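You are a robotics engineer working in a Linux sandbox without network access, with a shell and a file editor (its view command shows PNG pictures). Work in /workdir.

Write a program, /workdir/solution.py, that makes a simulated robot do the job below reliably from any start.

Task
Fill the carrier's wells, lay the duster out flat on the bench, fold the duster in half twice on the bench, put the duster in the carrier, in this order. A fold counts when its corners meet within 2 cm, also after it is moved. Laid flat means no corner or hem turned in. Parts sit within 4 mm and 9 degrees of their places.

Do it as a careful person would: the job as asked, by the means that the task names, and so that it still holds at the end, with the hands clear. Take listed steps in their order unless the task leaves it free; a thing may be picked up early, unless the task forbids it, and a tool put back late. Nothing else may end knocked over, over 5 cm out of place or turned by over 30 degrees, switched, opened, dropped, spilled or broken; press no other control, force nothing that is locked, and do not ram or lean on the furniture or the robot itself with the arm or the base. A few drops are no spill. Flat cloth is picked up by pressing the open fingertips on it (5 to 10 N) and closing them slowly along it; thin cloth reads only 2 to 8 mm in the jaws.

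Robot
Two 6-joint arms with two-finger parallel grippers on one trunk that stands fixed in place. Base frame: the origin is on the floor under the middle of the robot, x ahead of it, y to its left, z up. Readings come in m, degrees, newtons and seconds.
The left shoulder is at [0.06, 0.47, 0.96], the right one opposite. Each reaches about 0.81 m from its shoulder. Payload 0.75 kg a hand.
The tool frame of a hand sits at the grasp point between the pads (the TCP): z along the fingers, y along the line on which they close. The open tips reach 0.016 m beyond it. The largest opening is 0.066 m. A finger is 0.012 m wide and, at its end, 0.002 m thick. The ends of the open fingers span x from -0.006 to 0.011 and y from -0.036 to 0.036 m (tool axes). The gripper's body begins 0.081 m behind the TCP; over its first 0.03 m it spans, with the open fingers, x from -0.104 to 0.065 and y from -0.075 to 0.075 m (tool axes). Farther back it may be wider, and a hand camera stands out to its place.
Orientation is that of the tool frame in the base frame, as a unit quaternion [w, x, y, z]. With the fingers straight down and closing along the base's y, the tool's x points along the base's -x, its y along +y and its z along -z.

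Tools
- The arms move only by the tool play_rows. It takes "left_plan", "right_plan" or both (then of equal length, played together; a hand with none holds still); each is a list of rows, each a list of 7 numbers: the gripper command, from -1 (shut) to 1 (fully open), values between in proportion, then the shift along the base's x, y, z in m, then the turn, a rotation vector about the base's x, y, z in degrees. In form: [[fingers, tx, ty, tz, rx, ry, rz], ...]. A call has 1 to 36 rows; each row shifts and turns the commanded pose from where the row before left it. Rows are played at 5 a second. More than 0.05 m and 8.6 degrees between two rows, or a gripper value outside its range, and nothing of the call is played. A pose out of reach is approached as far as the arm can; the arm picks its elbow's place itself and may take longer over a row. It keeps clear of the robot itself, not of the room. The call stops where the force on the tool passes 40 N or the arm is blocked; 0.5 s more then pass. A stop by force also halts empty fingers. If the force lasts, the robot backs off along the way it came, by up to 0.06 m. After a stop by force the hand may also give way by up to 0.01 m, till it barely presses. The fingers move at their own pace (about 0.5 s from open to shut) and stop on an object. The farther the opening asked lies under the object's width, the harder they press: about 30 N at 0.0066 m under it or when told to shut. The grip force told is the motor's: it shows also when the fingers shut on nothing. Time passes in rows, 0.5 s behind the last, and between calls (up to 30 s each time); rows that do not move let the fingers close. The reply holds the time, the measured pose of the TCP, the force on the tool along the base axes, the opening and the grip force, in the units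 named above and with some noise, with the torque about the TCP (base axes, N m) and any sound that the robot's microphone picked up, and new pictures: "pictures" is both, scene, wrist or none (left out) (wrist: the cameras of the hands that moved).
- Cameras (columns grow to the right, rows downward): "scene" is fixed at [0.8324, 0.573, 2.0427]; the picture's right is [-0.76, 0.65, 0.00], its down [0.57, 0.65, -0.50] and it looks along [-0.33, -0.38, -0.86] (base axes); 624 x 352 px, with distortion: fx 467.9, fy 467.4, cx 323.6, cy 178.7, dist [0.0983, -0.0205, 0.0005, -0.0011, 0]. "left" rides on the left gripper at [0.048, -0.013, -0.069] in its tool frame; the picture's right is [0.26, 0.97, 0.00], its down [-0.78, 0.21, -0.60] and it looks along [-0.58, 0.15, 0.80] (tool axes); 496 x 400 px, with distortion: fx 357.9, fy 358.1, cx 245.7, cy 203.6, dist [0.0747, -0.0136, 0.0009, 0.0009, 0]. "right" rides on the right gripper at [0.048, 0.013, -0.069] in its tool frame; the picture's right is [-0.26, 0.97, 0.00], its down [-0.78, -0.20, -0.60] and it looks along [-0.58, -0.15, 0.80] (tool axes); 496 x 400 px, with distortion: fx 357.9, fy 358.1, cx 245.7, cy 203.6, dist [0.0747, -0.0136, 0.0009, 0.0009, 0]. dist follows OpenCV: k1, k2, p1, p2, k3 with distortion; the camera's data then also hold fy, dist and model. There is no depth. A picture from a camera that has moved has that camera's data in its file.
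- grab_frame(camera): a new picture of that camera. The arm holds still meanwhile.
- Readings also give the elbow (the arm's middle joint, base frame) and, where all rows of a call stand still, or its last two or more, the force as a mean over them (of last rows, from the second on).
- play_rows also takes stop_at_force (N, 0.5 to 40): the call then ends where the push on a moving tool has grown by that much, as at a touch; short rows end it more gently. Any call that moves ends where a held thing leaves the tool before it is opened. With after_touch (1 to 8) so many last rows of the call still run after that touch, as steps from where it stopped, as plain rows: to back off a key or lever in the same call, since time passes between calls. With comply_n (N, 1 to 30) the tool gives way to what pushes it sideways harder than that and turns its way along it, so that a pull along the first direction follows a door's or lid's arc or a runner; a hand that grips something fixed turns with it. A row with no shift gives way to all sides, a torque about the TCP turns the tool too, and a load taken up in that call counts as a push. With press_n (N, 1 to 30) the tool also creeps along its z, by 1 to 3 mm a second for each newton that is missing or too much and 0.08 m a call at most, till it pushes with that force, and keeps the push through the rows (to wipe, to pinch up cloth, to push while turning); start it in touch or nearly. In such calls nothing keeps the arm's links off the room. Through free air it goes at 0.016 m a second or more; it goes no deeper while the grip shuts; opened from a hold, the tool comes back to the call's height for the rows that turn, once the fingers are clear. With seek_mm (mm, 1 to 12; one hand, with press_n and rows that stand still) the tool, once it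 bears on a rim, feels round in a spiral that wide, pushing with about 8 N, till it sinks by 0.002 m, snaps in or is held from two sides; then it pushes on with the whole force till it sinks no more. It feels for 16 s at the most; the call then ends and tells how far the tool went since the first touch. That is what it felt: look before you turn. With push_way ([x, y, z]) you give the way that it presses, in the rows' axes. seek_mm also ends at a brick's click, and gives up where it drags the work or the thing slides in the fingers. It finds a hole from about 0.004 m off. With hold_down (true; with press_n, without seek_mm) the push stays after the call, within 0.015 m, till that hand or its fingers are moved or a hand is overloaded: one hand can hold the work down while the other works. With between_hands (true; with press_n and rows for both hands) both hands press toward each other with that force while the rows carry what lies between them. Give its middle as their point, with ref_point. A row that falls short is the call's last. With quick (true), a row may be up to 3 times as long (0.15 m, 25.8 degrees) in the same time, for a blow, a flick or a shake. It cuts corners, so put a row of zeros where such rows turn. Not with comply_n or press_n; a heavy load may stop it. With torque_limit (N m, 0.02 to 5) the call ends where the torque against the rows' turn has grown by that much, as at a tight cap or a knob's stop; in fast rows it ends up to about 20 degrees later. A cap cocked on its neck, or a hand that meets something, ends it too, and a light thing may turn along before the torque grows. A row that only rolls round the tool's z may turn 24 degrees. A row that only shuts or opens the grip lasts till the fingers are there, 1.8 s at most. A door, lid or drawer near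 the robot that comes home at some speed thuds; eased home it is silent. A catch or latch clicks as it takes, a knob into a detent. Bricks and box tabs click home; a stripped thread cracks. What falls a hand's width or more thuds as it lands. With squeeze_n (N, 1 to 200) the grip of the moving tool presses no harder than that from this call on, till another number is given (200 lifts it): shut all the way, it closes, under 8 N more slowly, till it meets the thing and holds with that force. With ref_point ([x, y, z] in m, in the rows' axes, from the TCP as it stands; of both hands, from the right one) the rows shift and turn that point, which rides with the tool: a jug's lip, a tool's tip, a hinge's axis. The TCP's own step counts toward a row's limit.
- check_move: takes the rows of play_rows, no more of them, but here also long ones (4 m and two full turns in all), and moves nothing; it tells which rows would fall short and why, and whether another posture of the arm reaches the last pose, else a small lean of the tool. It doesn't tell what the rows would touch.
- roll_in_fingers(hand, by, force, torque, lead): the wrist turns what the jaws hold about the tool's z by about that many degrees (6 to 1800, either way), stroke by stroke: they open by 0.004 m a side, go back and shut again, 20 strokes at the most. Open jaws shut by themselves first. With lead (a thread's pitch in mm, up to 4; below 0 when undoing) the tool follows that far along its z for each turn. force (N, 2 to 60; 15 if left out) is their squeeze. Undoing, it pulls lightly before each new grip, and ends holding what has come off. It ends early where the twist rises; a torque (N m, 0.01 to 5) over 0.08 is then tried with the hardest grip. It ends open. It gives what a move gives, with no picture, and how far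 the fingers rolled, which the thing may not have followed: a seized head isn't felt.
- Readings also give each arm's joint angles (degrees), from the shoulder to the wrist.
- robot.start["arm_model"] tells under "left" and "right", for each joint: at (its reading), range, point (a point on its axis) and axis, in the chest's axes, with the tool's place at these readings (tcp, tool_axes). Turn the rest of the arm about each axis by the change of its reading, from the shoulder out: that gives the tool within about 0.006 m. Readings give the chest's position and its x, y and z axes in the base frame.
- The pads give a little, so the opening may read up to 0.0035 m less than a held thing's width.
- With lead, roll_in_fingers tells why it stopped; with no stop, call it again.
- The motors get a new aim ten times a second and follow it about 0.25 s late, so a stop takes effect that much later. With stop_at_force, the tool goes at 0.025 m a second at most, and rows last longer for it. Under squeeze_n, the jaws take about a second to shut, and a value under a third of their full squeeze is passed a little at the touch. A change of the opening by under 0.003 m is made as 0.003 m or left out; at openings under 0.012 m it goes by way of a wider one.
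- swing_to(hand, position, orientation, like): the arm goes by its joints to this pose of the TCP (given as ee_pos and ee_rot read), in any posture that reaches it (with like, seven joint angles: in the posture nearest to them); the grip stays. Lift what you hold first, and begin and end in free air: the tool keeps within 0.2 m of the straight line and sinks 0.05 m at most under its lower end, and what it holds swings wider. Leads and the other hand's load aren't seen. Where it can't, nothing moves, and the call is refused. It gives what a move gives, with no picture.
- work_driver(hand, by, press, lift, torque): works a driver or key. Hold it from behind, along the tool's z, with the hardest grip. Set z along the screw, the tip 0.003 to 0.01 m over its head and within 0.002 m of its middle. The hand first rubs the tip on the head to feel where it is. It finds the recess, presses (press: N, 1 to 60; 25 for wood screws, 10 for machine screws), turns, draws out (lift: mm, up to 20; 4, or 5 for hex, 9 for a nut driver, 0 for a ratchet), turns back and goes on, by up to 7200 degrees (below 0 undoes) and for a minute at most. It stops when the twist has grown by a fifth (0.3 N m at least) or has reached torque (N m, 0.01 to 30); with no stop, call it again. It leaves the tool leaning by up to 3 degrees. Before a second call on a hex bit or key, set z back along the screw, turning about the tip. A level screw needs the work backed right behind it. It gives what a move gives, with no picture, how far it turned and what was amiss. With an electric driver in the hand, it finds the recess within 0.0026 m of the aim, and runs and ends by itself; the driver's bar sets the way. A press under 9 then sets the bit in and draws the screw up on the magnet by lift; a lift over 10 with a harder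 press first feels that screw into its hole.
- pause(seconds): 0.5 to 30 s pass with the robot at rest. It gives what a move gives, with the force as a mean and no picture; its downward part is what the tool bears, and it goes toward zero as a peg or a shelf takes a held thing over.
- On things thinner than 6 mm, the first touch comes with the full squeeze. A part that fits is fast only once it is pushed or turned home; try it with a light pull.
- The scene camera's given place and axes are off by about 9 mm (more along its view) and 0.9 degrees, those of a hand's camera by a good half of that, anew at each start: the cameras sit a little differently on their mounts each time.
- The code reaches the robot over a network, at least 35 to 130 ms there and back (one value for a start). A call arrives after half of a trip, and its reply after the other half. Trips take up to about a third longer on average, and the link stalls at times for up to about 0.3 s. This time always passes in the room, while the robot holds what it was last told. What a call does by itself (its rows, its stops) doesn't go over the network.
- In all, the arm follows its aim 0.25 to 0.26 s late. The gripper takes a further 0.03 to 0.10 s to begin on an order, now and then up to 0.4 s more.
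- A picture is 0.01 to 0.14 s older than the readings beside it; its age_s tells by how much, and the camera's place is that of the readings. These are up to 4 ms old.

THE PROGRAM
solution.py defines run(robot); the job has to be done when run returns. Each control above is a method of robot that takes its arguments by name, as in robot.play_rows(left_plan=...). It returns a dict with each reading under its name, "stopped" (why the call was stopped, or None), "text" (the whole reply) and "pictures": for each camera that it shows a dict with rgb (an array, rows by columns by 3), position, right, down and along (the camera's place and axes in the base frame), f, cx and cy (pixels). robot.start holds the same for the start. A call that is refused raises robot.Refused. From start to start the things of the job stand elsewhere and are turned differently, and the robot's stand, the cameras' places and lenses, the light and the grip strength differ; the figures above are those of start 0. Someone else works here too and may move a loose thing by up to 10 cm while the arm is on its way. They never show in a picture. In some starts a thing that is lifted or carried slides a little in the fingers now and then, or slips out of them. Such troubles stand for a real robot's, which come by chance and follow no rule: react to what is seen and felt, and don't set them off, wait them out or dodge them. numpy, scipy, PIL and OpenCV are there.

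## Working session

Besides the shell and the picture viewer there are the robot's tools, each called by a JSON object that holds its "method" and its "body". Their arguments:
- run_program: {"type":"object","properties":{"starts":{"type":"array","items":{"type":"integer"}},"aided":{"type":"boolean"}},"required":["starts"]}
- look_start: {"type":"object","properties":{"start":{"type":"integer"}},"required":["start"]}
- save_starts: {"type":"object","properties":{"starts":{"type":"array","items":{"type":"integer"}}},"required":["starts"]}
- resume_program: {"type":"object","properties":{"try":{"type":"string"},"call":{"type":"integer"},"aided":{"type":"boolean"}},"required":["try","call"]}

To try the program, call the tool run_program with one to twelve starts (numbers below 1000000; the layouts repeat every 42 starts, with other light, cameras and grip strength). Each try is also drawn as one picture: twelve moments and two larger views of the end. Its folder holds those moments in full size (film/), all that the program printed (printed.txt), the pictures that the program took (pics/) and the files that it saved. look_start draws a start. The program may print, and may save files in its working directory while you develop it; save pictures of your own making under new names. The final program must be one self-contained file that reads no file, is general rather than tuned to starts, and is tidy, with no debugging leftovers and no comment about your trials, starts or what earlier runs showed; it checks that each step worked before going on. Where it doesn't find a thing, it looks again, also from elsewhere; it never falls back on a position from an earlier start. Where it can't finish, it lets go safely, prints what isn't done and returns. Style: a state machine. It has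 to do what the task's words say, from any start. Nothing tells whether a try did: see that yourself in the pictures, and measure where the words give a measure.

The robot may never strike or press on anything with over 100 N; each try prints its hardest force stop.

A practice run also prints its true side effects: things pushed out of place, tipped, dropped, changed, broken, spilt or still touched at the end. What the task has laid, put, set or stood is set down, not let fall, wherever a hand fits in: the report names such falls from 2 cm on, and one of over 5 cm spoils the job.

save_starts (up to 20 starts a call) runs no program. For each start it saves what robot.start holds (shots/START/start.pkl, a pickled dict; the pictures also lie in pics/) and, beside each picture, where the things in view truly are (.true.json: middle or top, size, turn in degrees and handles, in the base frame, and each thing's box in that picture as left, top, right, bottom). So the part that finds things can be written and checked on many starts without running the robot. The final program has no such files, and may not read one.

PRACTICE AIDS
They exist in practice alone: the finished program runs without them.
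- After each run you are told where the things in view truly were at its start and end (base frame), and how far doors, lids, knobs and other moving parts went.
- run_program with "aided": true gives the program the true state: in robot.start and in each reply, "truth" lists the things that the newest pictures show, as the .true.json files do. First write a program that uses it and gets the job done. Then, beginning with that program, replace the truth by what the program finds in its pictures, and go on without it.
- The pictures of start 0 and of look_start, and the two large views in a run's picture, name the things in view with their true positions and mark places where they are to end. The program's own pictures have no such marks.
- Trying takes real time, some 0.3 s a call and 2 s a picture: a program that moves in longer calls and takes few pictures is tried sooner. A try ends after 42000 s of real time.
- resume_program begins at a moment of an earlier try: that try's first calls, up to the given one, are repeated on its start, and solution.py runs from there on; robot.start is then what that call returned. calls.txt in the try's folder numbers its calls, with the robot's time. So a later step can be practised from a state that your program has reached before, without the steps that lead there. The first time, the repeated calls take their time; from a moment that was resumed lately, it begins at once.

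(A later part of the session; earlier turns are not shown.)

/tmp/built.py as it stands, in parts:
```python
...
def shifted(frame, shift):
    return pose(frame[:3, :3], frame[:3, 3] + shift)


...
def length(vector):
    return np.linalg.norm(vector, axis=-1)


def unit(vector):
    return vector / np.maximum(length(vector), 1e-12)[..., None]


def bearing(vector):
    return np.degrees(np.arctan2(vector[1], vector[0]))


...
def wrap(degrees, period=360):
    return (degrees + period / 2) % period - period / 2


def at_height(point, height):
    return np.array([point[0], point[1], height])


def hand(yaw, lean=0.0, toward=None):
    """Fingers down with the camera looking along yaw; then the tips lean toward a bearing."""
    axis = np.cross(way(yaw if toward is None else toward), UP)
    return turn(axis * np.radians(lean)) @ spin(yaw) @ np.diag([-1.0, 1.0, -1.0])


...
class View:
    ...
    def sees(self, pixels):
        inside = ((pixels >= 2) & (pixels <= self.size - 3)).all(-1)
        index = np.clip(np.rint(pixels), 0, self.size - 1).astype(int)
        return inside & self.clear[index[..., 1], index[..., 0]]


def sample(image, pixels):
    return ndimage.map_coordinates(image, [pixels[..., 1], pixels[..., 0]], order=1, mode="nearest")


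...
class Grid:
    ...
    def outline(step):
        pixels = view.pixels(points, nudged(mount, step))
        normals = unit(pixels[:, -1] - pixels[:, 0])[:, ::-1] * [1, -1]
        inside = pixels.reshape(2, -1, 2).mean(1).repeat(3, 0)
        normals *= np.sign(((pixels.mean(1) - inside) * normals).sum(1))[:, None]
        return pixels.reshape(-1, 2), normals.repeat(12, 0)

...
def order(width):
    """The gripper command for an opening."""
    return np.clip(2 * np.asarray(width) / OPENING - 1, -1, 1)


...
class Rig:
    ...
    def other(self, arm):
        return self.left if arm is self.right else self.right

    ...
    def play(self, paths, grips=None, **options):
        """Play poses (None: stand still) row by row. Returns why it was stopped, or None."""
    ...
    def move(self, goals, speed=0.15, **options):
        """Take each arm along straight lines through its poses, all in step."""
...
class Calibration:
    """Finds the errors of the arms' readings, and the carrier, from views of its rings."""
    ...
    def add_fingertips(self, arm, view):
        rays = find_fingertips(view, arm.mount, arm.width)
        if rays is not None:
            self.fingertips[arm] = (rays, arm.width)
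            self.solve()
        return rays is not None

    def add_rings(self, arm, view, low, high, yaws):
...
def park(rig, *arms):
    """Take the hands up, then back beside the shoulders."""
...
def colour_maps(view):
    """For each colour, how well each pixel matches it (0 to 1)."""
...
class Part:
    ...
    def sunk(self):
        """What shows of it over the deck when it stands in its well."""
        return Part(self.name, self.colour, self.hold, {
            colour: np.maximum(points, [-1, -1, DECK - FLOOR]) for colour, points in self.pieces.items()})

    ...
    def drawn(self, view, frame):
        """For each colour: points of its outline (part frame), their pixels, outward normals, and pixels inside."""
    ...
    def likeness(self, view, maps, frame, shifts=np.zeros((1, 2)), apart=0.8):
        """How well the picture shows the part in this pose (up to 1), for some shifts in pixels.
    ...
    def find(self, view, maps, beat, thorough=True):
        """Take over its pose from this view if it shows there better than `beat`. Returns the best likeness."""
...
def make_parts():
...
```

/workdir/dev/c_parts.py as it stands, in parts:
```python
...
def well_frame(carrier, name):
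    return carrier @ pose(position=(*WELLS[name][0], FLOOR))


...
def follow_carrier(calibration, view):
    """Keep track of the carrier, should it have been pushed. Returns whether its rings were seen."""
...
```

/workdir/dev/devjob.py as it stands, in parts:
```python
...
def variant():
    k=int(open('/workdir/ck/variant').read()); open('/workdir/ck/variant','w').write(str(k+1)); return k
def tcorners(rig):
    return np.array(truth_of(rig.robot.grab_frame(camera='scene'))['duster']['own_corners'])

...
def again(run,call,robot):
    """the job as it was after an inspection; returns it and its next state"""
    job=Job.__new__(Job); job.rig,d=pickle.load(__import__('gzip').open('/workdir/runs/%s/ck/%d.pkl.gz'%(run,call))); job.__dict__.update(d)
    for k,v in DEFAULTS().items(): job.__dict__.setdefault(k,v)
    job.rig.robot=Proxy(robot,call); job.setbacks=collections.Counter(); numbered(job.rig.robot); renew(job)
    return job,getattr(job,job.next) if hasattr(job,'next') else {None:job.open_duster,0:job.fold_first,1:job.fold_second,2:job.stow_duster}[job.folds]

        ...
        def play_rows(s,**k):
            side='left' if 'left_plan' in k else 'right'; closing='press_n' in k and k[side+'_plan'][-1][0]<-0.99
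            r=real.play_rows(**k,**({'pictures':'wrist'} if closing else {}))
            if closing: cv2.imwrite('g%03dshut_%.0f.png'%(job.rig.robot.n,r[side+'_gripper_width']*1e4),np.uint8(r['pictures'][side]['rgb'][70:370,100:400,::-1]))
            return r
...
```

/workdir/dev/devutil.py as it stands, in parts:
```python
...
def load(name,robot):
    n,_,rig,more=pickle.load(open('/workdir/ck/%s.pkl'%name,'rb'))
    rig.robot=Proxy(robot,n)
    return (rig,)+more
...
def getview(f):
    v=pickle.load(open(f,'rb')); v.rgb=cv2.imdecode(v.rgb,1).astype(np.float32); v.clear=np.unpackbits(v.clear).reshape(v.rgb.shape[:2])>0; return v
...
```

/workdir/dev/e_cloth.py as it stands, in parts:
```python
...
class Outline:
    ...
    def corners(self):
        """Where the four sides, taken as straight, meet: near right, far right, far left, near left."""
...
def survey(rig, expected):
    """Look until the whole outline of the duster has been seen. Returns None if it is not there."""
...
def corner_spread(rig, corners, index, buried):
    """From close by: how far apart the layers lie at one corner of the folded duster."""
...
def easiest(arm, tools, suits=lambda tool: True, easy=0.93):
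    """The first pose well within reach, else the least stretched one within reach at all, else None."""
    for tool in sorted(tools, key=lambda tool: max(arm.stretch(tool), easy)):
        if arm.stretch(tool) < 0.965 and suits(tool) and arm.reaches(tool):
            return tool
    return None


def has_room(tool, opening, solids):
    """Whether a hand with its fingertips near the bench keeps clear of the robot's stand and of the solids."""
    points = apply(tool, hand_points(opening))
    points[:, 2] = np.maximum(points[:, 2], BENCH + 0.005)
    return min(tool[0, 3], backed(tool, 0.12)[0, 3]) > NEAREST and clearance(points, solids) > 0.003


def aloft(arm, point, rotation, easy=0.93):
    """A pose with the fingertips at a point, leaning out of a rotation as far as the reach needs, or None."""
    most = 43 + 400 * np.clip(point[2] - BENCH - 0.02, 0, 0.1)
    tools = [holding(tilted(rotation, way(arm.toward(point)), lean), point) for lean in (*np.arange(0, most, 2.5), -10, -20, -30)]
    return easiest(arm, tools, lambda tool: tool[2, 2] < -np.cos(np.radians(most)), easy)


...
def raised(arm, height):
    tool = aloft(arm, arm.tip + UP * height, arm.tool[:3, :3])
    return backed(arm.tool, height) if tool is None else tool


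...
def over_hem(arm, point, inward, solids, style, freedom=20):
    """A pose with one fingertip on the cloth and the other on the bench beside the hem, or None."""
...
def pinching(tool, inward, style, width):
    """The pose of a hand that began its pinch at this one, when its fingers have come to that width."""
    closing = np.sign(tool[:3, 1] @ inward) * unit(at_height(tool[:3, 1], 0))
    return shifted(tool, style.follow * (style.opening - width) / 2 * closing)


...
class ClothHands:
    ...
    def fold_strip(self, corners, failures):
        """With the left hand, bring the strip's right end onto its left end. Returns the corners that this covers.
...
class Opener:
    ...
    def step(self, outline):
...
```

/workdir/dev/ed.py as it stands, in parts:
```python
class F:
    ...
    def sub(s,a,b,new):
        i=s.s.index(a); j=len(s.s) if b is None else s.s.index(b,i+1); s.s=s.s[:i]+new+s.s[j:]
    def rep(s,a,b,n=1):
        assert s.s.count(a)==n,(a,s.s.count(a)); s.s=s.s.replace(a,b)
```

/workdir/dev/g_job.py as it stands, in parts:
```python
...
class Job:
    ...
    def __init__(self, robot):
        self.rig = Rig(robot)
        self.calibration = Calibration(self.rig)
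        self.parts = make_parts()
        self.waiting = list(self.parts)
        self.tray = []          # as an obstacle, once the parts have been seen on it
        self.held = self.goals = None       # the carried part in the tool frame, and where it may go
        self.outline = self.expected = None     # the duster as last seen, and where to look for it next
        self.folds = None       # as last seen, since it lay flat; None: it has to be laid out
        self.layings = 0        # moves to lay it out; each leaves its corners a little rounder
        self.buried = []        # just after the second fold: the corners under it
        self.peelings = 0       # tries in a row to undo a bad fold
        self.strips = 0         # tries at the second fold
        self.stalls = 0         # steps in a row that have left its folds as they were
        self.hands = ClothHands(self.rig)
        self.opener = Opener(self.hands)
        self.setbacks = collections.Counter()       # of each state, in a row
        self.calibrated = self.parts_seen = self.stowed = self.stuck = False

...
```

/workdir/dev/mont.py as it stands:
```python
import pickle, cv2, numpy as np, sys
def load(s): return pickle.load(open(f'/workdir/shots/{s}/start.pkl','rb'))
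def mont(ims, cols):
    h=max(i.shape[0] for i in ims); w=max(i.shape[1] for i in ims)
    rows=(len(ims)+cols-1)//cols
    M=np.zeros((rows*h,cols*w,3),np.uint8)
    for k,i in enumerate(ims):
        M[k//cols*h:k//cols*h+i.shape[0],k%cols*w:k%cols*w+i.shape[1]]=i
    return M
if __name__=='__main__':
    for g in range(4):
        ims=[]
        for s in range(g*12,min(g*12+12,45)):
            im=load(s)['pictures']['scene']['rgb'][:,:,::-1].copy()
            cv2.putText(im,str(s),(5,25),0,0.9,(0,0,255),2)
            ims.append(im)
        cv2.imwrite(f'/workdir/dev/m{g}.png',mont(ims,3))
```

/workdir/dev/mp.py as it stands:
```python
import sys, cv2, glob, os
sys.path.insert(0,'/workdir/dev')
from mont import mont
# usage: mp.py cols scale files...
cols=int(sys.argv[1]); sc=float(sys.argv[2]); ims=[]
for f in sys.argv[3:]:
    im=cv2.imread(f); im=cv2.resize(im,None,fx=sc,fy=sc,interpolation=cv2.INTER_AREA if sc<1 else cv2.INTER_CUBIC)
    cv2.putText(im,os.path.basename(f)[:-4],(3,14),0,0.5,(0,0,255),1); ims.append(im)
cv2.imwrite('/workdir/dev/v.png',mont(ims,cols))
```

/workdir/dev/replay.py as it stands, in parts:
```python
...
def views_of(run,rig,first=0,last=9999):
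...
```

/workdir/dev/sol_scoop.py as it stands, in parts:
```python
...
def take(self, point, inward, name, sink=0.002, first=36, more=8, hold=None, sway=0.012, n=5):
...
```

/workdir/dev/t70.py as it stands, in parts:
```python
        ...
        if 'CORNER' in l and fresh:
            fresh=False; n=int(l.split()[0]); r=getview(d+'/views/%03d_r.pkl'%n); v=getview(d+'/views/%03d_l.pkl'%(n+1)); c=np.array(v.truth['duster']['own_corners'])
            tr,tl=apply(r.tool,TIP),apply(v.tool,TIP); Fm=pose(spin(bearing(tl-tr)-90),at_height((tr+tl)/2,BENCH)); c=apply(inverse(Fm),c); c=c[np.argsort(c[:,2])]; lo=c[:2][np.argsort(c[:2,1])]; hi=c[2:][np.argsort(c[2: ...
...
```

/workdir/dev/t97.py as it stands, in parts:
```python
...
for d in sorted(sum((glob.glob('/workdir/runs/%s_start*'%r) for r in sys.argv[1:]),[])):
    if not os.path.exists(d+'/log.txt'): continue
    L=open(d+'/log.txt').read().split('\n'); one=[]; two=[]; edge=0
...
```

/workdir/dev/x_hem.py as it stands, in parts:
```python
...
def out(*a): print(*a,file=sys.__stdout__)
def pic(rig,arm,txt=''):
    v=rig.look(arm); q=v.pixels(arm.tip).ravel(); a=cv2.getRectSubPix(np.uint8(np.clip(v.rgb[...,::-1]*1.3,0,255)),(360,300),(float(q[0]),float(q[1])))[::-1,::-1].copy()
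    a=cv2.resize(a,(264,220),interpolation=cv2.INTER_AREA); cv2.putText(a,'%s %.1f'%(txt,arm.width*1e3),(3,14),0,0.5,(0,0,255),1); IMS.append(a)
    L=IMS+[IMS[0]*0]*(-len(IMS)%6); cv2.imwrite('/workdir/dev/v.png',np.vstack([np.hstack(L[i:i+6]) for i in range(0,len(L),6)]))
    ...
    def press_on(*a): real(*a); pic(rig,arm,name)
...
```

View /workdir/dev/v.png

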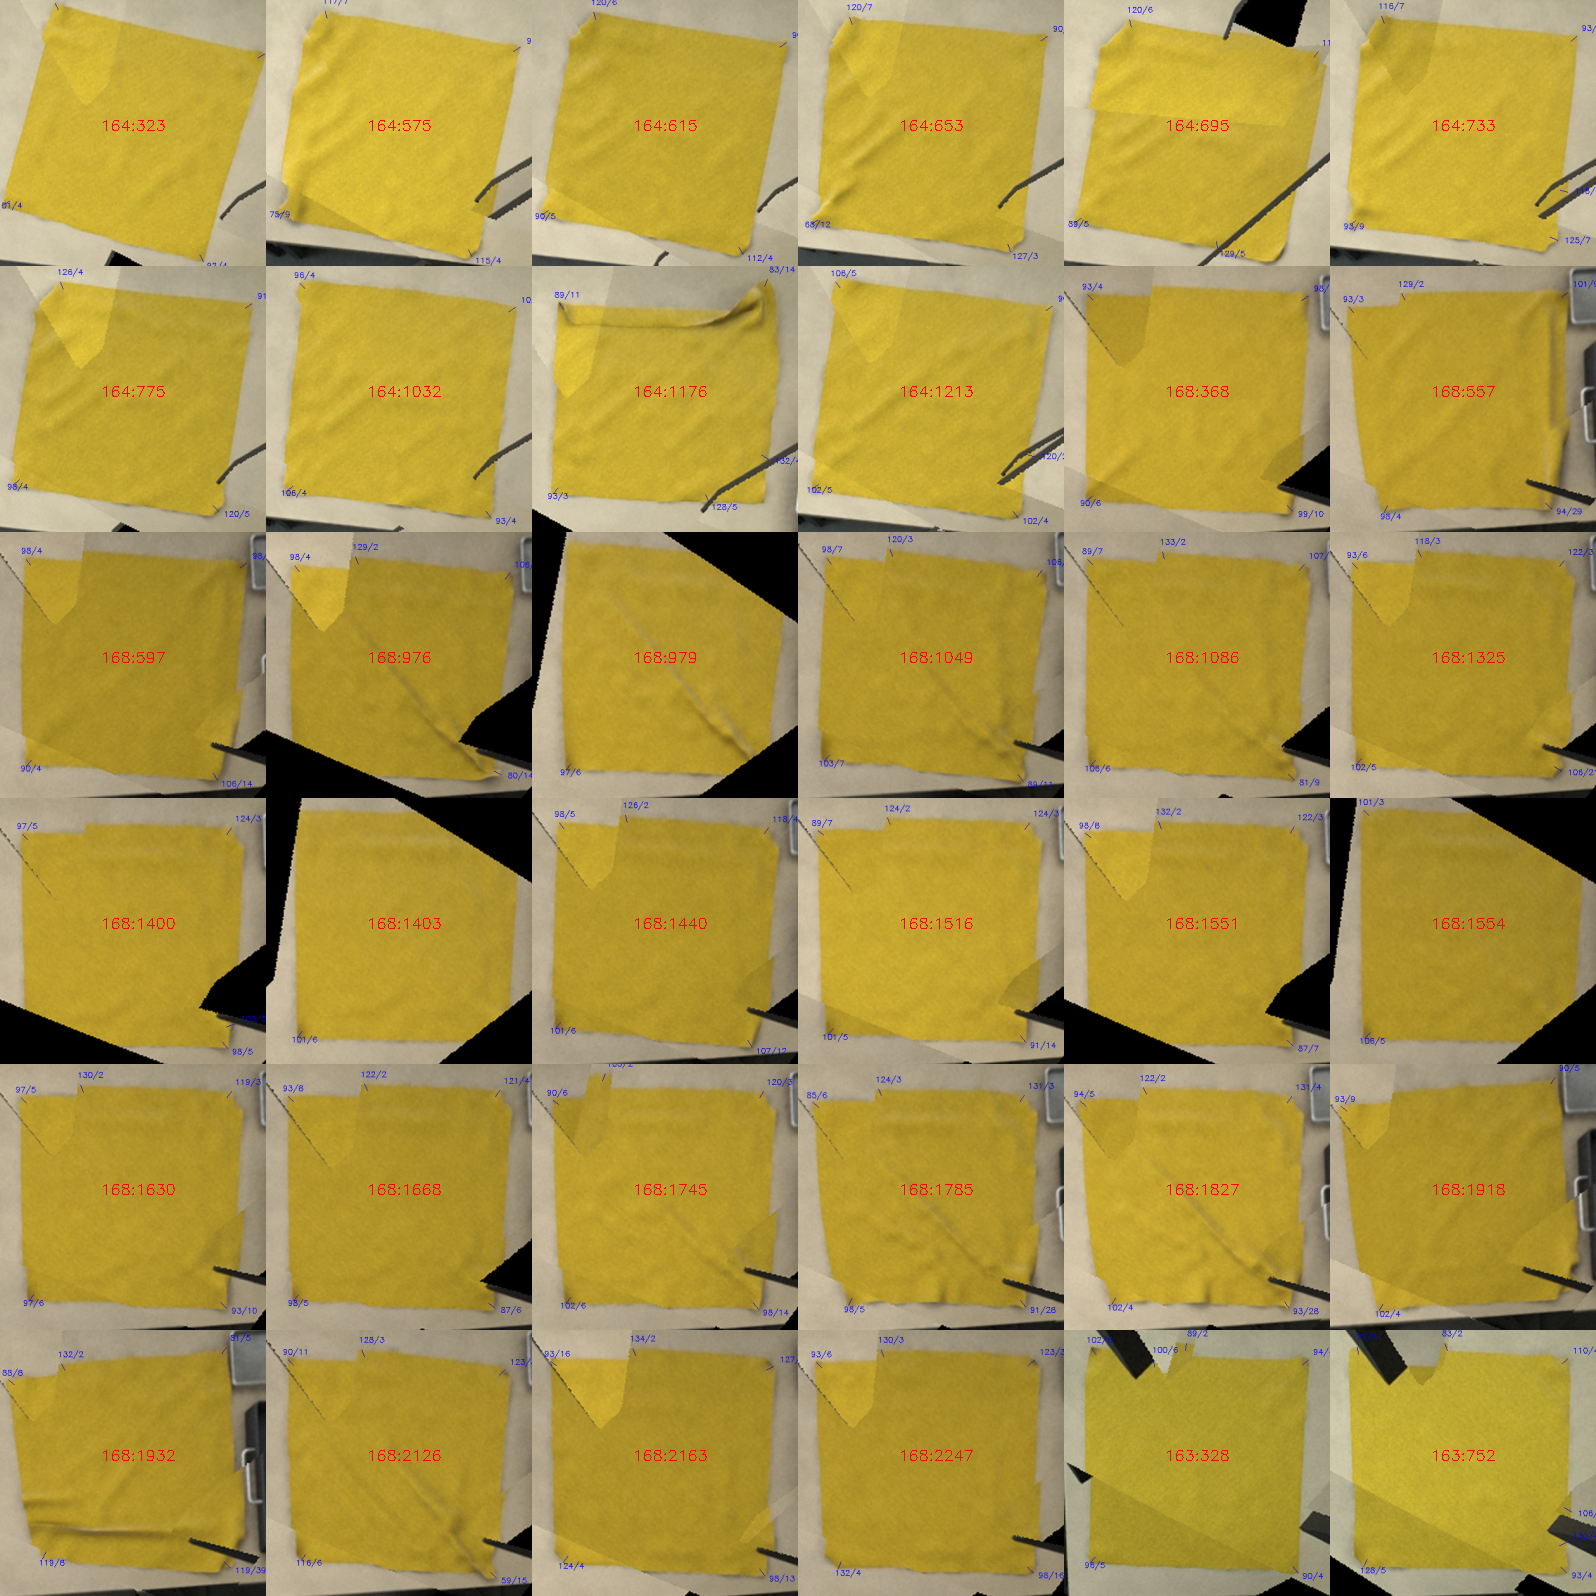

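```bash
cd /workdir/dev; for f in e_cloth g_job c_parts b_sight; do cp $f.py old/${f}_c21.py; done; cat ed.py; cat > /tmp/e.py <<'E'
from ed import F
with F('e_cloth') as f:
    f.rep('''    def pinch(self, arm, tool, inward, style, least=''','''    def pat(self, corner, inward):
        """Pat a corner flat, step by step out to its tip, if a hand has room there. Cloth that was pinched stays curled."""
        rig, insets = self.rig, np.linspace(0.042, 0.004, 5)
        for arm, lean in itertools.product(rig.arms, (25, 10, -10)):
            toward = arm.toward(corner)
            last = aloft(arm, corner + UP * 0.002, hand(toward + wrap(bearing(inward) + 90 - toward, 180), lean, bearing(-inward)))
            tools = [] if last is None else [shifted(last, inset * inward) for inset in insets]
            if tools and easiest(arm, tools[:1]) is not None and all(has_room(tool, 0, self.solids) for tool in tools):
                break
        else:
            print('   NOPAT', corner)  # DEV
            return
        park(rig, rig.other(arm))
        self.press_on(arm, tools[0], 0, 4)
        level = arm.tool[2, 3] - tools[0][2, 3]
        rig.play({arm: [shifted(tool, UP * (level + height)) for here, there in zip(tools, tools[1:])
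                        for tool, height in zip([here] * 2 + [there] * 4, (0.005, 0.005, 0.005, 0.001, -0.003, -0.003))]})
        rig.move({arm: raised(arm, 0.07)}, speed=0.1)

    def pinch(self, arm, tool, inward, style, least=''',1)
E
PYTHONPATH=.:$PYTHONPATH python3 /tmp/e.py; echo 0 > ../ck/variant; cat > ../solution.py <<'E'
import sys; sys.path.insert(0,'/workdir/dev')
from x_hem import *
def say(rig,w):
    c=tcorners(rig); out(w,'max %.0f'%(length(c[:,None]-c).max()*1e3),(c[3,:2]*1e3).round(),*((c-at_height(c[3],BENCH))*1e3).round().astype(int),'t=%.0f'%rig.reply['time']); return c
@guarded
def run(robot):
    job,st=again('219_start153',317,robot); h=job.hands; rig=job.rig; V=variant()
    def pat(q,i): h.pat(q[i],unit(unit(q[[i-1,i-3]]-q[i]).sum(0)))
    q=job.outline.corners(); say(rig,'strip')
    for i in (3,0): pat(q,i); say(rig,'patted')
    real=h.pinch
    def pinch(*a): r=real(*a); pic(rig,rig.left); out('w',rig.left.width); return r
    h.pinch=pinch
    b=h.fold_strip(q,3); say(rig,'folded')
    q=survey(rig,q[2:].mean(0)-(0,0.08,0)).corners(); pat(q,3); say(rig,'patted')
    out('seen',corner_spread(rig,q,3,b))
E
```

```text
class F:
    def __init__(s,name): s.p='/workdir/dev/'+name+'.py'; s.s=open(s.p).read()
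    def __enter__(s): return s
    def __exit__(s,e,*a):
        if e is None: open(s.p,'w').write(s.s)
    def sub(s,a,b,new):
        i=s.s.index(a); j=len(s.s) if b is None else s.s.index(b,i+1); s.s=s.s[:i]+new+s.s[j:]
    def rep(s,a,b,n=1):
        assert s.s.count(a)==n,(a,s.s.count(a)); s.s=s.s.replace(a,b)
```

{"method": "resume_program", "body": {"try": "219_start153", "call": 317, "aided": true}}

```text
start 153: the program ran to its end; ended at 548 s after 30 calls; force stops 0; side effects: hc cloth is still touched; picture: runs/235_start153/film.png
truly, at the start (base frame, m): screen spray middle [0.602, -0.38, 0.796], turned -87.0 degrees; contact cleaner middle [0.596, -0.25, 0.791], turned -87.0 degrees; dusting brush middle [0.591, -0.125, 0.784], turned -87.0 degrees; heat paste middle [0.605, -0.445, 0.767], turned -87.0 degrees; solder dispenser middle [0.599, -0.315, 0.775], turned -87.0 degrees; fuse pack middle [0.593, -0.185, 0.77], turned -87.0 degrees; duster middle [0.504, 0.18, 0.761], its own corners [[0.478, 0.188, 0.741], [0.422, 0.12, 0.761], [0.629, 0.151, 0.741], [0.543, 0.285, 0.742]], 24% lying open; bench top [0.583, -0.193, 0.74], turned -91.0 degrees; carrier top [0.395, -0.203, 0.744], turned -91.0 degrees; house-call carrier middle [0.394, -0.268, 0.757], turned -91.0 degrees; long steel tray middle [0.598, -0.285, 0.746], turned -87.0 degrees
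truly, at the end (base frame, m): screen spray middle [0.465, -0.349, 0.796], turned -39.0 degrees; contact cleaner middle [0.464, -0.412, 0.791], turned -98.0 degrees; dusting brush middle [0.397, -0.347, 0.784], turned -128.0 degrees; heat paste middle [0.396, -0.412, 0.767], turned 32.0 degrees; solder dispenser middle [0.325, -0.347, 0.775], turned -77.0 degrees; fuse pack middle [0.324, -0.409, 0.77], turned -91.0 degrees; duster middle [0.388, 0.151, 0.748], its own corners [[0.314, 0.323, 0.741], [0.323, 0.001, 0.767], [0.312, -0.016, 0.746], [0.326, 0.316, 0.741]], 49% lying open; bench top [0.583, -0.193, 0.74], turned -91.0 degrees; carrier top [0.396, -0.203, 0.744], turned -91.0 degrees; house-call carrier middle [0.394, -0.268, 0.757], turned -91.0 degrees; long steel tray middle [0.598, -0.285, 0.746], turned -87.0 degrees
318 strip max 338 [336. 345.] [-13   5   7] [  -1 -315    3] [  -3 -333    9] [0 0 1] t=496
325 patted max 341 [334. 347.] [-12   6   1] [   1 -317    3] [  -1 -335    9] [0 0 1] t=510
332 patted max 341 [326. 324.] [-12   6   1] [ -28 -320    1] [ -17 -335    5] [0 0 1] t=524
345 w 0.0112
347 CRASH File "solution.py", line 14, in run | b=h.fold_strip(q,3); say(rig,'folded') | File "/workdir/dev/e_cloth.py", line 820, in fold_strip | self.take_edge(right, along, failures) | File "/workdir/dev/e_cloth.py", line 786, in take_edge | raise Setback("a layer of the duster stayed behind") | a_core.Setback: a layer of the duster stayed behind
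```

```bash
cd /workdir/dev; cat b_sight.py
```

```text
from a_core import *


# ---------------------------------------------------------------- seeing the parts

COLOURS = {     # hue and its spread (degrees), range of the saturation, range of the brightness
    "white": (43, 6, (0.0, 0.12), (85, 280)),
    "steel": (32, 8, (0.05, 0.35), (58, 190)),
    "black": (28, 6, (0.0, 0.16), (15, 70)),
    "red": (4.5, 3, (0.38, 2.0), (30, 170)),
    "green": (114, 8, (0.2, 1.0), (30, 150)),
    "blue": (216, 2, (0.4, 1.3), (52, 190)),
    "navy": (222, 2, (0.22, 1.2), (28, 90)),
    "orange": (21.5, 2, (0.48, 1.4), (42, 220)),
    "brown": (23, 2, (0.29, 0.66), (26, 88)),
}


def colour_traits(view):
    """Each pixel's tint, as a complex number (angle: hue, size: saturation), and its brightness."""
    rgb = blur(view.rgb, 0.8) + 12
    brightness = rgb.mean(2)
    return rgb @ np.complex64(np.exp(2j * np.pi * np.arange(3) / 3)) / brightness, brightness


def colour_maps(view):
    """For each colour, how well each pixel matches it (0 to 1)."""
    tint, brightness = colour_traits(view)
    maps = {}
    for name, (hue, spread, saturations, brightnesses) in COLOURS.items():
        own = tint * np.complex64(np.exp(-1j * np.radians(hue)))
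        nearest = np.clip(own.real, *saturations)
        misfit = ((own.imag / (0.035 + np.float32(np.radians(spread)) * nearest)) ** 2
                  + ((own.real - nearest) / (0.03 + 0.08 * nearest)) ** 2
                  + ((brightness / np.clip(brightness, *brightnesses) - 1) / 0.2) ** 2)
        maps[name] = 1 / (1 + misfit ** 2 / 4)
    return maps


def turned(*profile):
    """Corner points of a round piece, from (height, radius) pairs in mm."""
    angles = np.arange(32) * np.pi / 16
    return np.vstack([np.c_[r * np.cos(angles), r * np.sin(angles), np.full(32, z)] for z, r in profile]) / 1000


class Part:
    """A thing for one of the wells. Its frame sits in the middle of its foot, z along its height."""

    def __init__(self, name, colour, hold, pieces):
        self.name, self.colour, self.hold, self.pieces = name, colour, hold, pieces
        self.points = np.vstack(list(pieces.values()))
        self.height, self.radius = self.points[:, 2].max(), length(self.points[:, :2]).max()
        self.round = not WELLS[name][1][1]
        self.frame, self.fallen = None, False       # as it was last seen
        self.handled = False

    @property
    def middle(self):
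        return apply(self.frame, UP * self.height / 2)

    def sunk(self):
        """What shows of it over the deck when it stands in its well."""
        return Part(self.name, self.colour, self.hold, {
            colour: np.maximum(points, [-1, -1, DECK - FLOOR]) for colour, points in self.pieces.items()})

    def poses(self, fallen):
        """The ways in which it may stand or, after a fall, lie or lean, as rotations."""
        upright = [np.eye(3)] if self.round else [spin(yaw) for yaw in range(-90, 90, 15)]
        if not fallen:
            return upright
        return upright + [spin(yaw) @ turn(axis * np.radians(tilt)) for axis in np.eye(3)[self.round:2]
                          for tilt, step in ((30, 40), (60, 24), (90, 15)) for yaw in range(0, 360, step)]

    def drawn(self, view, frame):
        """For each colour: points of its outline (part frame), their pixels, outward normals, and pixels inside."""
        eye, nearer, result = apply(inverse(frame), view.eye), [], {}

        def free(pixels, margin):
            beyond = [((pixels[:, None] - corners) * normals).sum(2).max(1) for corners, normals in nearer]
            return np.min(beyond + [np.full(len(pixels), np.inf)], 0) > margin
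        for colour, points in sorted(self.pieces.items(), key=lambda piece: max(
                piece[1][:, 2].min() - eye[2], eye[2] - piece[1][:, 2].max())):
            pixels = view.pixels(apply(frame, points))
            hull = cv2.convexHull(np.float32(pixels), returnPoints=False).ravel()
            ring = np.r_[hull, hull[0]]
            sides = np.diff(pixels[ring], axis=0)
            normals, along = unit(sides)[:, ::-1] * [1, -1], np.r_[0, np.cumsum(length(sides))]
            stops = (np.arange(60) + 0.5) / 60 * along[-1]
            rim = np.stack([np.interp(stops, along, column) for column in points[ring].T], -1)
            seen, middle = view.pixels(apply(frame, rim)), pixels[hull].mean(0)
            inner = np.vstack([middle + (seen[k % 2::2] - middle) * share for k, share in enumerate((0.92, 0.82, 0.65, 0.35))])
            keep = free(seen, 2.0)
            result[colour] = rim[keep], seen[keep], normals[np.searchsorted(along, stops) - 1][keep], inner[free(inner, 0.7)]
            nearer.append((pixels[hull], normals))
        return result

    def likeness(self, view, maps, frame, shifts=np.zeros((1, 2)), apart=0.8):
        """How well the picture shows the part in this pose (up to 1), for some shifts in pixels.

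        apart: how much it counts against the pose that the colours go on outside the outline."""
        reach = 0.003 * view.focal[0] / length(view.eye - apply(frame, UP * self.height / 2))
        total, weights = 0.0, 0.0
        for colour, (_, rim, normals, inner) in self.drawn(view, frame).items():
            if len(inner) < 5 or len(rim) < 5:
                continue
            means = []
            for pixels, unknown in ((inner, 0.3), (rim + reach * normals, 0.1)):
                pixels = pixels[None] + shifts[:, None]
                means.append(np.where(view.sees(pixels), sample(maps[colour], pixels), unknown).mean(1))
            main = colour == self.colour
            total = total + (1 + main) * np.log(np.maximum(means[0] - apart * (1.0 if main else 0.15) * means[1], 0.02))
            weights += 1 + main
        return np.exp(total / weights) if weights > 1 else np.zeros(len(shifts))

    def fit(self, view, maps, frame, freedom, spans=(0.005, 0.003, 0.0015)):
        """Pull the outline onto the picture's edges. freedom maps unit errors to a step of nudged()."""
        tones = np.sqrt(blur(view.rgb, 0.7) + 8)
        pivot = pose(position=UP * self.hold)
        scale = view.focal[0] / length(view.eye - apply(frame, UP * self.height / 2))

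        def moved(unknowns):
            return nudged(frame @ pivot, freedom @ unknowns) @ inverse(pivot)
        unknowns, share = np.zeros(freedom.shape[1]), 0.0
        for span in np.maximum(np.array(spans) * scale, 2.0):
            marks, normals, found, count = [], [], [], 0
            offsets = np.arange(-span - 1.5, span + 1.6, 0.5)
            for colour, (points, pixels, outward, _) in self.drawn(view, moved(unknowns)).items():
                lines = pixels[:, None] + offsets[None, :, None] * outward[:, None]
                values = np.stack([sample(tones[..., k], lines) for k in range(3)], -1)
                inside = sample(maps[colour], lines)
                scores = length(values[:, 6:] - values[:, :-6]) * (0.15 + inside[:, :-6]) * (1.5 - inside[:, 6:])
                index, height = peaks(scores)
                good = view.sees(lines).all(1) & (height > 0.35)
                marks.append(points[good])
                normals.append(outward[good])
                found.append((pixels + (index * 0.5 - span)[:, None] * outward)[good])
                count += view.sees(lines).all(1).sum()
            marks, normals, found = np.vstack(marks), np.vstack(normals), np.vstack(found)
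            if len(marks) < 12:
                return frame, 0.0

            def errors(trial):
                return ((view.pixels(apply(moved(trial), marks)) - found) * normals).sum(1)
            unknowns = least_squares(lambda trial: np.r_[soften(errors(trial), span / 3) / 1.5, trial], unknowns, method="lm").x
            share = (abs(errors(unknowns)) < max(1.3, 0.0008 * scale)).sum() / count
        return moved(unknowns), share

    def freedom(self, fallen):
        """How far a fit may turn and shift it."""
        if fallen:
            return np.diag([0.15, 0.15, 0.3, 0.02, 0.02, 0.015])
        return np.diag([0.004, 0.004, 0.0 if self.round else 0.3, 0.02, 0.02, 0.002])

    def search(self, view, maps, fallen=False):
        """Its likeliest pose in a view and the likeness: standing on the bench or the tray, or in any pose."""
        patches, _ = ndimage.label(ndimage.binary_opening(ndimage.binary_closing(
            (maps[self.colour] > 0.5) & view.clear, iterations=2), iterations=2))
        sizes = np.bincount(patches.ravel(), minlength=2)[1:]
        heart, seeds, trials = self.pieces[self.colour].mean(0), [], []
        for patch in [k + 1 for k in np.argsort(-sizes)[:4] if sizes[k] > 40]:
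            pixel = np.argwhere(patches == patch).mean(0)[::-1]
            for rotation in self.poses(fallen):
                level = BENCH + (0.012 if fallen else FLOOR) - ((self.points - heart) @ rotation[2]).min()
                middle = view.on_level(pixel, level)[0]
                if 0.1 < length(middle - view.eye) < 0.6:
                    shown = self.drawn(view, holding(rotation, middle, heart))[self.colour][3]
                    if len(shown):
                        seeds.append((rotation, view.on_level(2 * pixel - shown.mean(0), level)[0]))
        if self.frame is not None and fallen == self.fallen:
            seeds.append((self.frame[:3, :3], apply(self.frame, heart)))
        for rotation, middle in seeds:
            shifts = (np.argwhere(np.ones((7, 7))) - 3) * 0.0035 * view.focal[0] / length(middle - view.eye)
            scores = self.likeness(view, maps, holding(rotation, middle, heart), shifts)
            middle = view.on_level(view.pixels(middle) + shifts[scores.argmax()], middle[2])[0]
            trials.append((scores.max(), holding(rotation, middle, heart)))
        best = None, 0.0
        for score, frame in sorted(trials, key=lambda trial: -trial[0])[:14 if fallen else 6]:
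            if score > max(0.3, best[1] - 0.1):
                for _ in range(1 + fallen):
                    frame, share = self.fit(view, maps, frame, self.freedom(fallen))
                points = apply(frame, self.points)
                score = self.likeness(view, maps, frame)[0] * share * view.sees(view.pixels(points)).mean()
                if score > best[1] and -0.01 < points[:, 2].min() - BENCH < 0.045:
                    best = frame, score
        return best

    def find(self, view, maps, beat, thorough=True):
        """Take over its pose from this view if it shows there better than `beat`. Returns the best likeness."""
        frame, score = self.search(view, maps)
        fallen = False
        unmoved = frame is not None and self.frame is not None and length(gap(frame, self.frame)[3:]) < 0.01
        if thorough and not (unmoved and score > 0.6):
            other, other_score = self.search(view, maps, fallen=True)
            if other_score > score + 0.08:
                frame, score, fallen = self.right_way_up(view, other), other_score, True
        if score > beat:
            sight = view.eye - apply(frame, UP * self.height / 2)
            sunken = max(0.0, BENCH + FLOOR - apply(frame, self.points)[:, 2].min()) * fallen
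            self.frame, self.fallen = shifted(frame, sight / sight[2] * sunken), fallen
        return max(score, beat)

    def right_way_up(self, view, frame):
        """A lying box has the same outline either way round; its bold lettering is nearer its top."""
        if self.round or frame[2, 2] > 0.7:
            return frame
        face = self.points[:, 0].max() * np.sign(apply(inverse(frame), view.eye)[0])
        upper, lower = (np.mean([sample(view.rgb[..., 0], view.pixels(apply(frame, [
            (face, y, z + dz) for y in np.linspace(-0.015, 0.015, 30)]))).std() for dz in (-0.003, 0, 0.003)])
            for z in (0.034, 0.018))
        return frame if upper >= lower else frame @ pose(np.diag([1.0, -1, -1]), UP * self.height)


def make_parts():
    box = np.array([[x, y, z] for x in (-0.0107, 0.0107) for y in (-0.021, 0.021) for z in (0, 0.052)])
    return [
        Part("heat paste", "navy", 0.047, {
            "navy": turned((0, 23), (1.2, 24), (33, 24)), "white": turned((33, 24), (45, 24), (46, 23))}),
        Part("contact cleaner", "red", 0.078, {
            "red": turned((0, 19.7), (1, 20.5), (71, 20.5)), "white": turned((71, 20.5), (93.7, 20.5), (95, 19.2))}),
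        Part("screen spray", "blue", 0.068, {
            "white": turned((0, 16), (1.5, 17.5), (73.5, 17.5), (75, 16)),
            "blue": turned((75, 10.8), (104, 10.8), (105, 9.7))}),
        Part("dusting brush", "brown", 0.052, {
            "brown": turned((0, 13), (1, 14), (43, 14)), "steel": turned((43, 13), (54, 13)),
            "black": turned((54, 12), (72, 14.5), (80, 11.4))}),
        Part("solder dispenser", "green", 0.054, {
            "green": turned((0, 10.7), (1, 11.5), (51, 11.5)), "white": turned((51, 11.5), (60.8, 11.5), (62, 10.3))}),
        Part("fuse pack", "orange", 0.049, {"orange": box}),
    ]
```

```bash
cd /workdir/dev; cat > /tmp/e.py <<'E'
from ed import F
with F('e_cloth') as f:
    f.sub('    def pat(self, corner, inward):','        if rig.reply["stopped"]:','''    def glide(self, arm, tool, inward, style, widths, force):
        """Press the fingertips on the cloth, and keep them so while they go through these widths."""
        self.press_on(arm, tool, style.opening, force)
        tools = [pinching(tool, inward, style, max(width, 0.004)) for width in widths]
        rows = [np.r_[order(width), step[3:], 0, 0, 0].tolist() for width, step in zip(widths[1:], map(gap, tools, tools[1:]))]
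        self.rig.take(self.rig.robot.play_rows(**{arm.side + "_plan": rows}, press_n=force, push_way=DOWN))
        arm.grip = rows[-1][0]

    def smooth(self, corner, inward):
        """Where a hand has room: hold a curled corner down with one fingertip, and sweep the other out over its tip."""
        widths = np.linspace(0, 0.052, 9)
        for arm in self.rig.arms:
            tool = over_hem(arm, corner + (0.04 + LIP) * inward, inward, self.solids, SWEEP, 0)
            if tool is not None and has_room(pinching(tool, inward, SWEEP, widths[-1]), widths[-1], self.solids):
                park(self.rig, self.rig.other(arm))
                self.glide(arm, tool, inward, SWEEP, widths, 4)
                return self.rig.move({arm: raised(arm, 0.07)}, speed=0.1)
        print('   NOSMOOTH', corner)  # DEV

    def pinch(self, arm, tool, inward, style, least=HELD + 0.0003):
        """Close the fingertips slowly along the cloth and lift; without a good hold, smooth it out again."""
        rig = self.rig
        self.glide(arm, tool, inward, style, np.r_[np.arange(style.opening, 0.006, -0.005), 0, 0], 7)
''')
    f.rep('rig.move({arm: shifted(tools[-1], 0.012 * UP)}, speed=0.08)\n        self.stroke','rig.move({arm: shifted(pinching(tool, inward, style, 0.004), 0.012 * UP)}, speed=0.08)\n        self.stroke')
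    f.rep('ONE_PLY, TWO_PLY = Pinch(0.034, 0.7, 3.2), Pinch(0.057, 1.0, 2.5)','ONE_PLY, TWO_PLY, SWEEP = Pinch(0.034, 0.7, 3.2), Pinch(0.057, 1.0, 2.5), Pinch(0.0, 1.0, -3.0)')
E
PYTHONPATH=.:$PYTHONPATH python3 /tmp/e.py; sed -i 's/h\.pat(/h.smooth(/' ../solution.py
```

```text
(no output)
```

{"method": "resume_program", "body": {"try": "219_start153", "call": 317, "aided": true}}

```text
start 153: the program ran to its end; ended at 576 s after 50 calls; force stops 0; side effects: none; picture: runs/236_start153/film.png
truly, at the start (base frame, m): screen spray middle [0.602, -0.38, 0.796], turned -87.0 degrees; contact cleaner middle [0.596, -0.25, 0.791], turned -87.0 degrees; dusting brush middle [0.591, -0.125, 0.784], turned -87.0 degrees; heat paste middle [0.605, -0.445, 0.767], turned -87.0 degrees; solder dispenser middle [0.599, -0.315, 0.775], turned -87.0 degrees; fuse pack middle [0.593, -0.185, 0.77], turned -87.0 degrees; duster middle [0.504, 0.18, 0.761], its own corners [[0.478, 0.188, 0.741], [0.422, 0.12, 0.761], [0.629, 0.151, 0.741], [0.543, 0.285, 0.742]], 24% lying open; bench top [0.583, -0.193, 0.74], turned -91.0 degrees; carrier top [0.395, -0.203, 0.744], turned -91.0 degrees; house-call carrier middle [0.394, -0.268, 0.757], turned -91.0 degrees; long steel tray middle [0.598, -0.285, 0.746], turned -87.0 degrees
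truly, at the end (base frame, m): screen spray middle [0.465, -0.349, 0.796], turned -39.0 degrees; contact cleaner middle [0.464, -0.412, 0.791], turned -98.0 degrees; dusting brush middle [0.397, -0.347, 0.784], turned -128.0 degrees; heat paste middle [0.396, -0.412, 0.767], turned 32.0 degrees; solder dispenser middle [0.325, -0.347, 0.775], turned -77.0 degrees; fuse pack middle [0.324, -0.409, 0.77], turned -91.0 degrees; duster middle [0.408, 0.258, 0.747], its own corners [[0.33, 0.341, 0.741], [0.334, 0.35, 0.75], [0.352, 0.35, 0.751], [0.344, 0.334, 0.741]], 26% lying open; bench top [0.583, -0.193, 0.74], turned -91.0 degrees; carrier top [0.396, -0.203, 0.744], turned -91.0 degrees; folded blue t-shirt middle [0.458, -0.674, 0.769], turned -90.0 degrees; folded blue t-shirt middle [0.464, -0.682, 0.749], turned -93.0 degrees; house-call carrier middle [0.394, -0.268, 0.757], turned -91.0 degrees
318 strip max 338 [336. 345.] [-13   5   7] [  -1 -315    3] [  -3 -333    9] [0 0 1] t=496
325 patted max 336 [340. 342.] [-14   6   1] [  -5 -312    3] [  -7 -330    9] [0 0 1] t=507
332 patted max 334 [340. 342.] [-14   6   1] [ -22 -319    1] [  -3 -328    1] [0 0 1] t=518
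345 w 0.0034
355 folded max 28 [340. 339.] [-14   7   1] [-9 17  9] [ 9 15 14] [0 0 1] t=555
365 patted max 26 [344. 334.] [-14   7   1] [-10  16  10] [ 8 16 11] [0 0 1] t=572
367 seen 0.027818877808593965
```

```bash
cd /workdir/dev; P=../runs/229_start169/pics; ls $P | grep png | sort -n | awk -F_ '$1>=150 && $1<=182' | tr '\n' ' '; python3 mp.py 4 0.8 $(ls $P | grep png | sort -n | awk -F_ -v p=$P '$1>=150 && $1<=180 {print p"/"$0}') $P/536_right.png
```

```text
150_right.png 155_right.png 162_right.png 164_right.png 173_right.png 178_right.png 180_right.png 182_right.png 
```

View /workdir/dev/v.png

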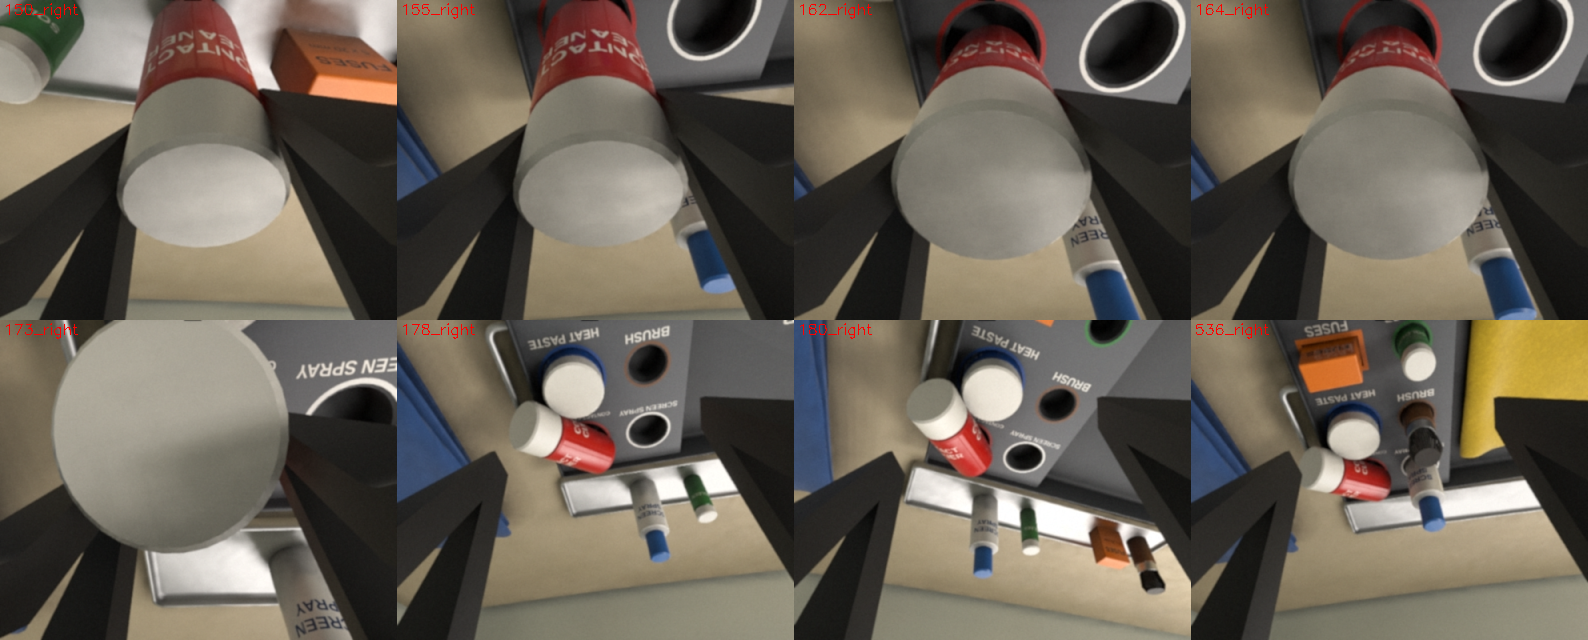

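```bash
cd /workdir/dev; cat > t99.py <<'E'
import sys,glob,gzip,re,io,contextlib
from replay import *
def feats(part,view,maps,well):
    shown=part.sunk(); frame,share=shown.fit(view,maps,well,np.diag([0.02,0.02,0.03,0.002,0.002,0.001]))
    D=shown.drawn(view,frame); least=min(np.where(view.sees(v[3]),sample(maps[c],v[3]),0.3).mean() for c,v in D.items() if len(v[3])>=5)
    return share,shown.likeness(view,maps,frame,apart=0)[0],least
R=collections.defaultdict(list)
for d in sorted(glob.glob('/workdir/runs/219_start*')):
    ck=sorted(glob.glob(d+'/ck/*'),key=lambda f:int(os.path.basename(f).split('.')[0]))
    if not ck: continue
    rig,J=pickle.load(gzip.open(ck[0])); P={p.name:p for p in make_parts()}; name=None; done=set(); first=int(os.path.basename(ck[0]).split('.')[0])
    for l in open(d+'/log.txt'):
        m=re.match(r' *\d+ (\w+ \w+) score',l)
        if m: name=m[1]
        if 'seated' in l:
            n=int(l.split()[0])
            if n in done: continue
            done.add(n); v=getview(d+'/views/%03d_r.pkl'%n); maps=colour_maps(v)
            with contextlib.redirect_stdout(io.StringIO()): follow_carrier(J['calibration'],v)
            for k in (P if n>first else [name]): R[k].append(feats(P[k],v,maps,well_frame(J['calibration'].carrier,k)))
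for k,r in R.items():
    r=np.array(r); print(k,len(r),'product',np.sort(r[:,0]*r[:,1])[:5].round(2),'share',np.sort(r[:,0])[:4].round(2),'least',np.sort(r[:,2])[:4].round(2))
# the leaning cleaner
rig.right.balance=np.ones(3,np.float32); cal=Calibration(rig)
for a in rig.arms: a.errors=Arm.USUAL
for n in range(1,45):
    for v in views_of('229_start169',rig,n,n):
        if v.side=='right':
            if rig.right not in cal.fingertips: rig.right.width=0.066; cal.add_fingertips(rig.right,v)
            m=np.array([0.385,-0.385,0]); print(n,cal.add_rings(rig.right,v,m-0.2,m+0.2,np.arange(-16,17,4)),end=' ')
pickle.dump((rig,cal),open('/workdir/ck/cal169.pkl','wb'))
for n in (178,180,536):
    v=views_of('229_start169',rig,n,n)[0]; maps=colour_maps(v); follow_carrier(cal,v); p=make_parts()[1]
    print(n,np.round(feats(p,v,maps,well_frame(cal.carrier,p.name)),2),p.find(v,maps,SURE),p.fallen,None if p.frame is None else (p.frame[:3,2],p.middle))
E
time python3 t99.py
```

```text
heat paste 18 product [0.58 0.72 0.74 0.78 0.79] share [0.73 0.76 0.83 0.84] least [0.67 0.79 0.82 0.83]
contact cleaner 18 product [0.64 0.68 0.69 0.69 0.7 ] share [0.66 0.72 0.72 0.73] least [0.89 0.9  0.91 0.92]
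screen spray 18 product [0.41 0.52 0.55 0.57 0.62] share [0.56 0.64 0.66 0.66] least [0.73 0.73 0.76 0.77]
dusting brush 18 product [0.47 0.47 0.47 0.48 0.49] share [0.54 0.54 0.56 0.56] least [0.48 0.52 0.54 0.59]
solder dispenser 18 product [0.57 0.64 0.64 0.65 0.67] share [0.64 0.71 0.73 0.73] least [0.76 0.76 0.81 0.83]
fuse pack 18 product [0.49 0.63 0.7  0.76 0.77] share [0.53 0.65 0.78 0.8 ] least [0.87 0.91 0.91 0.92]
5 False 7 True 10 True 12 True 15 True 17 True 20 True 22 True 43 False    rings 76 [ 6.9197 -0.1267  0.    ] 1.5
178 [0.3  0.87 0.82] 0.7834828088779261 True (array([-0.782 , -0.5564,  0.281 ]), array([ 0.419 , -0.4421,  0.7872]))
   rings 100 [1.1085 0.2475 0.    ] -0.1
180 [0.4  0.9  0.78] 0.7368730854014962 True (array([-0.791 , -0.5485,  0.2709]), array([ 0.4204, -0.442 ,  0.7867]))
   rings 73 [0.122  0.7008 0.    ] -0.4
536 [0.45 0.91 0.84] 0.6806182041764259 True (array([-0.7804, -0.5542,  0.2897]), array([ 0.4204, -0.4423,  0.7862]))
real	0m21.064s
user	0m20.367s
sys	0m0.217s
```

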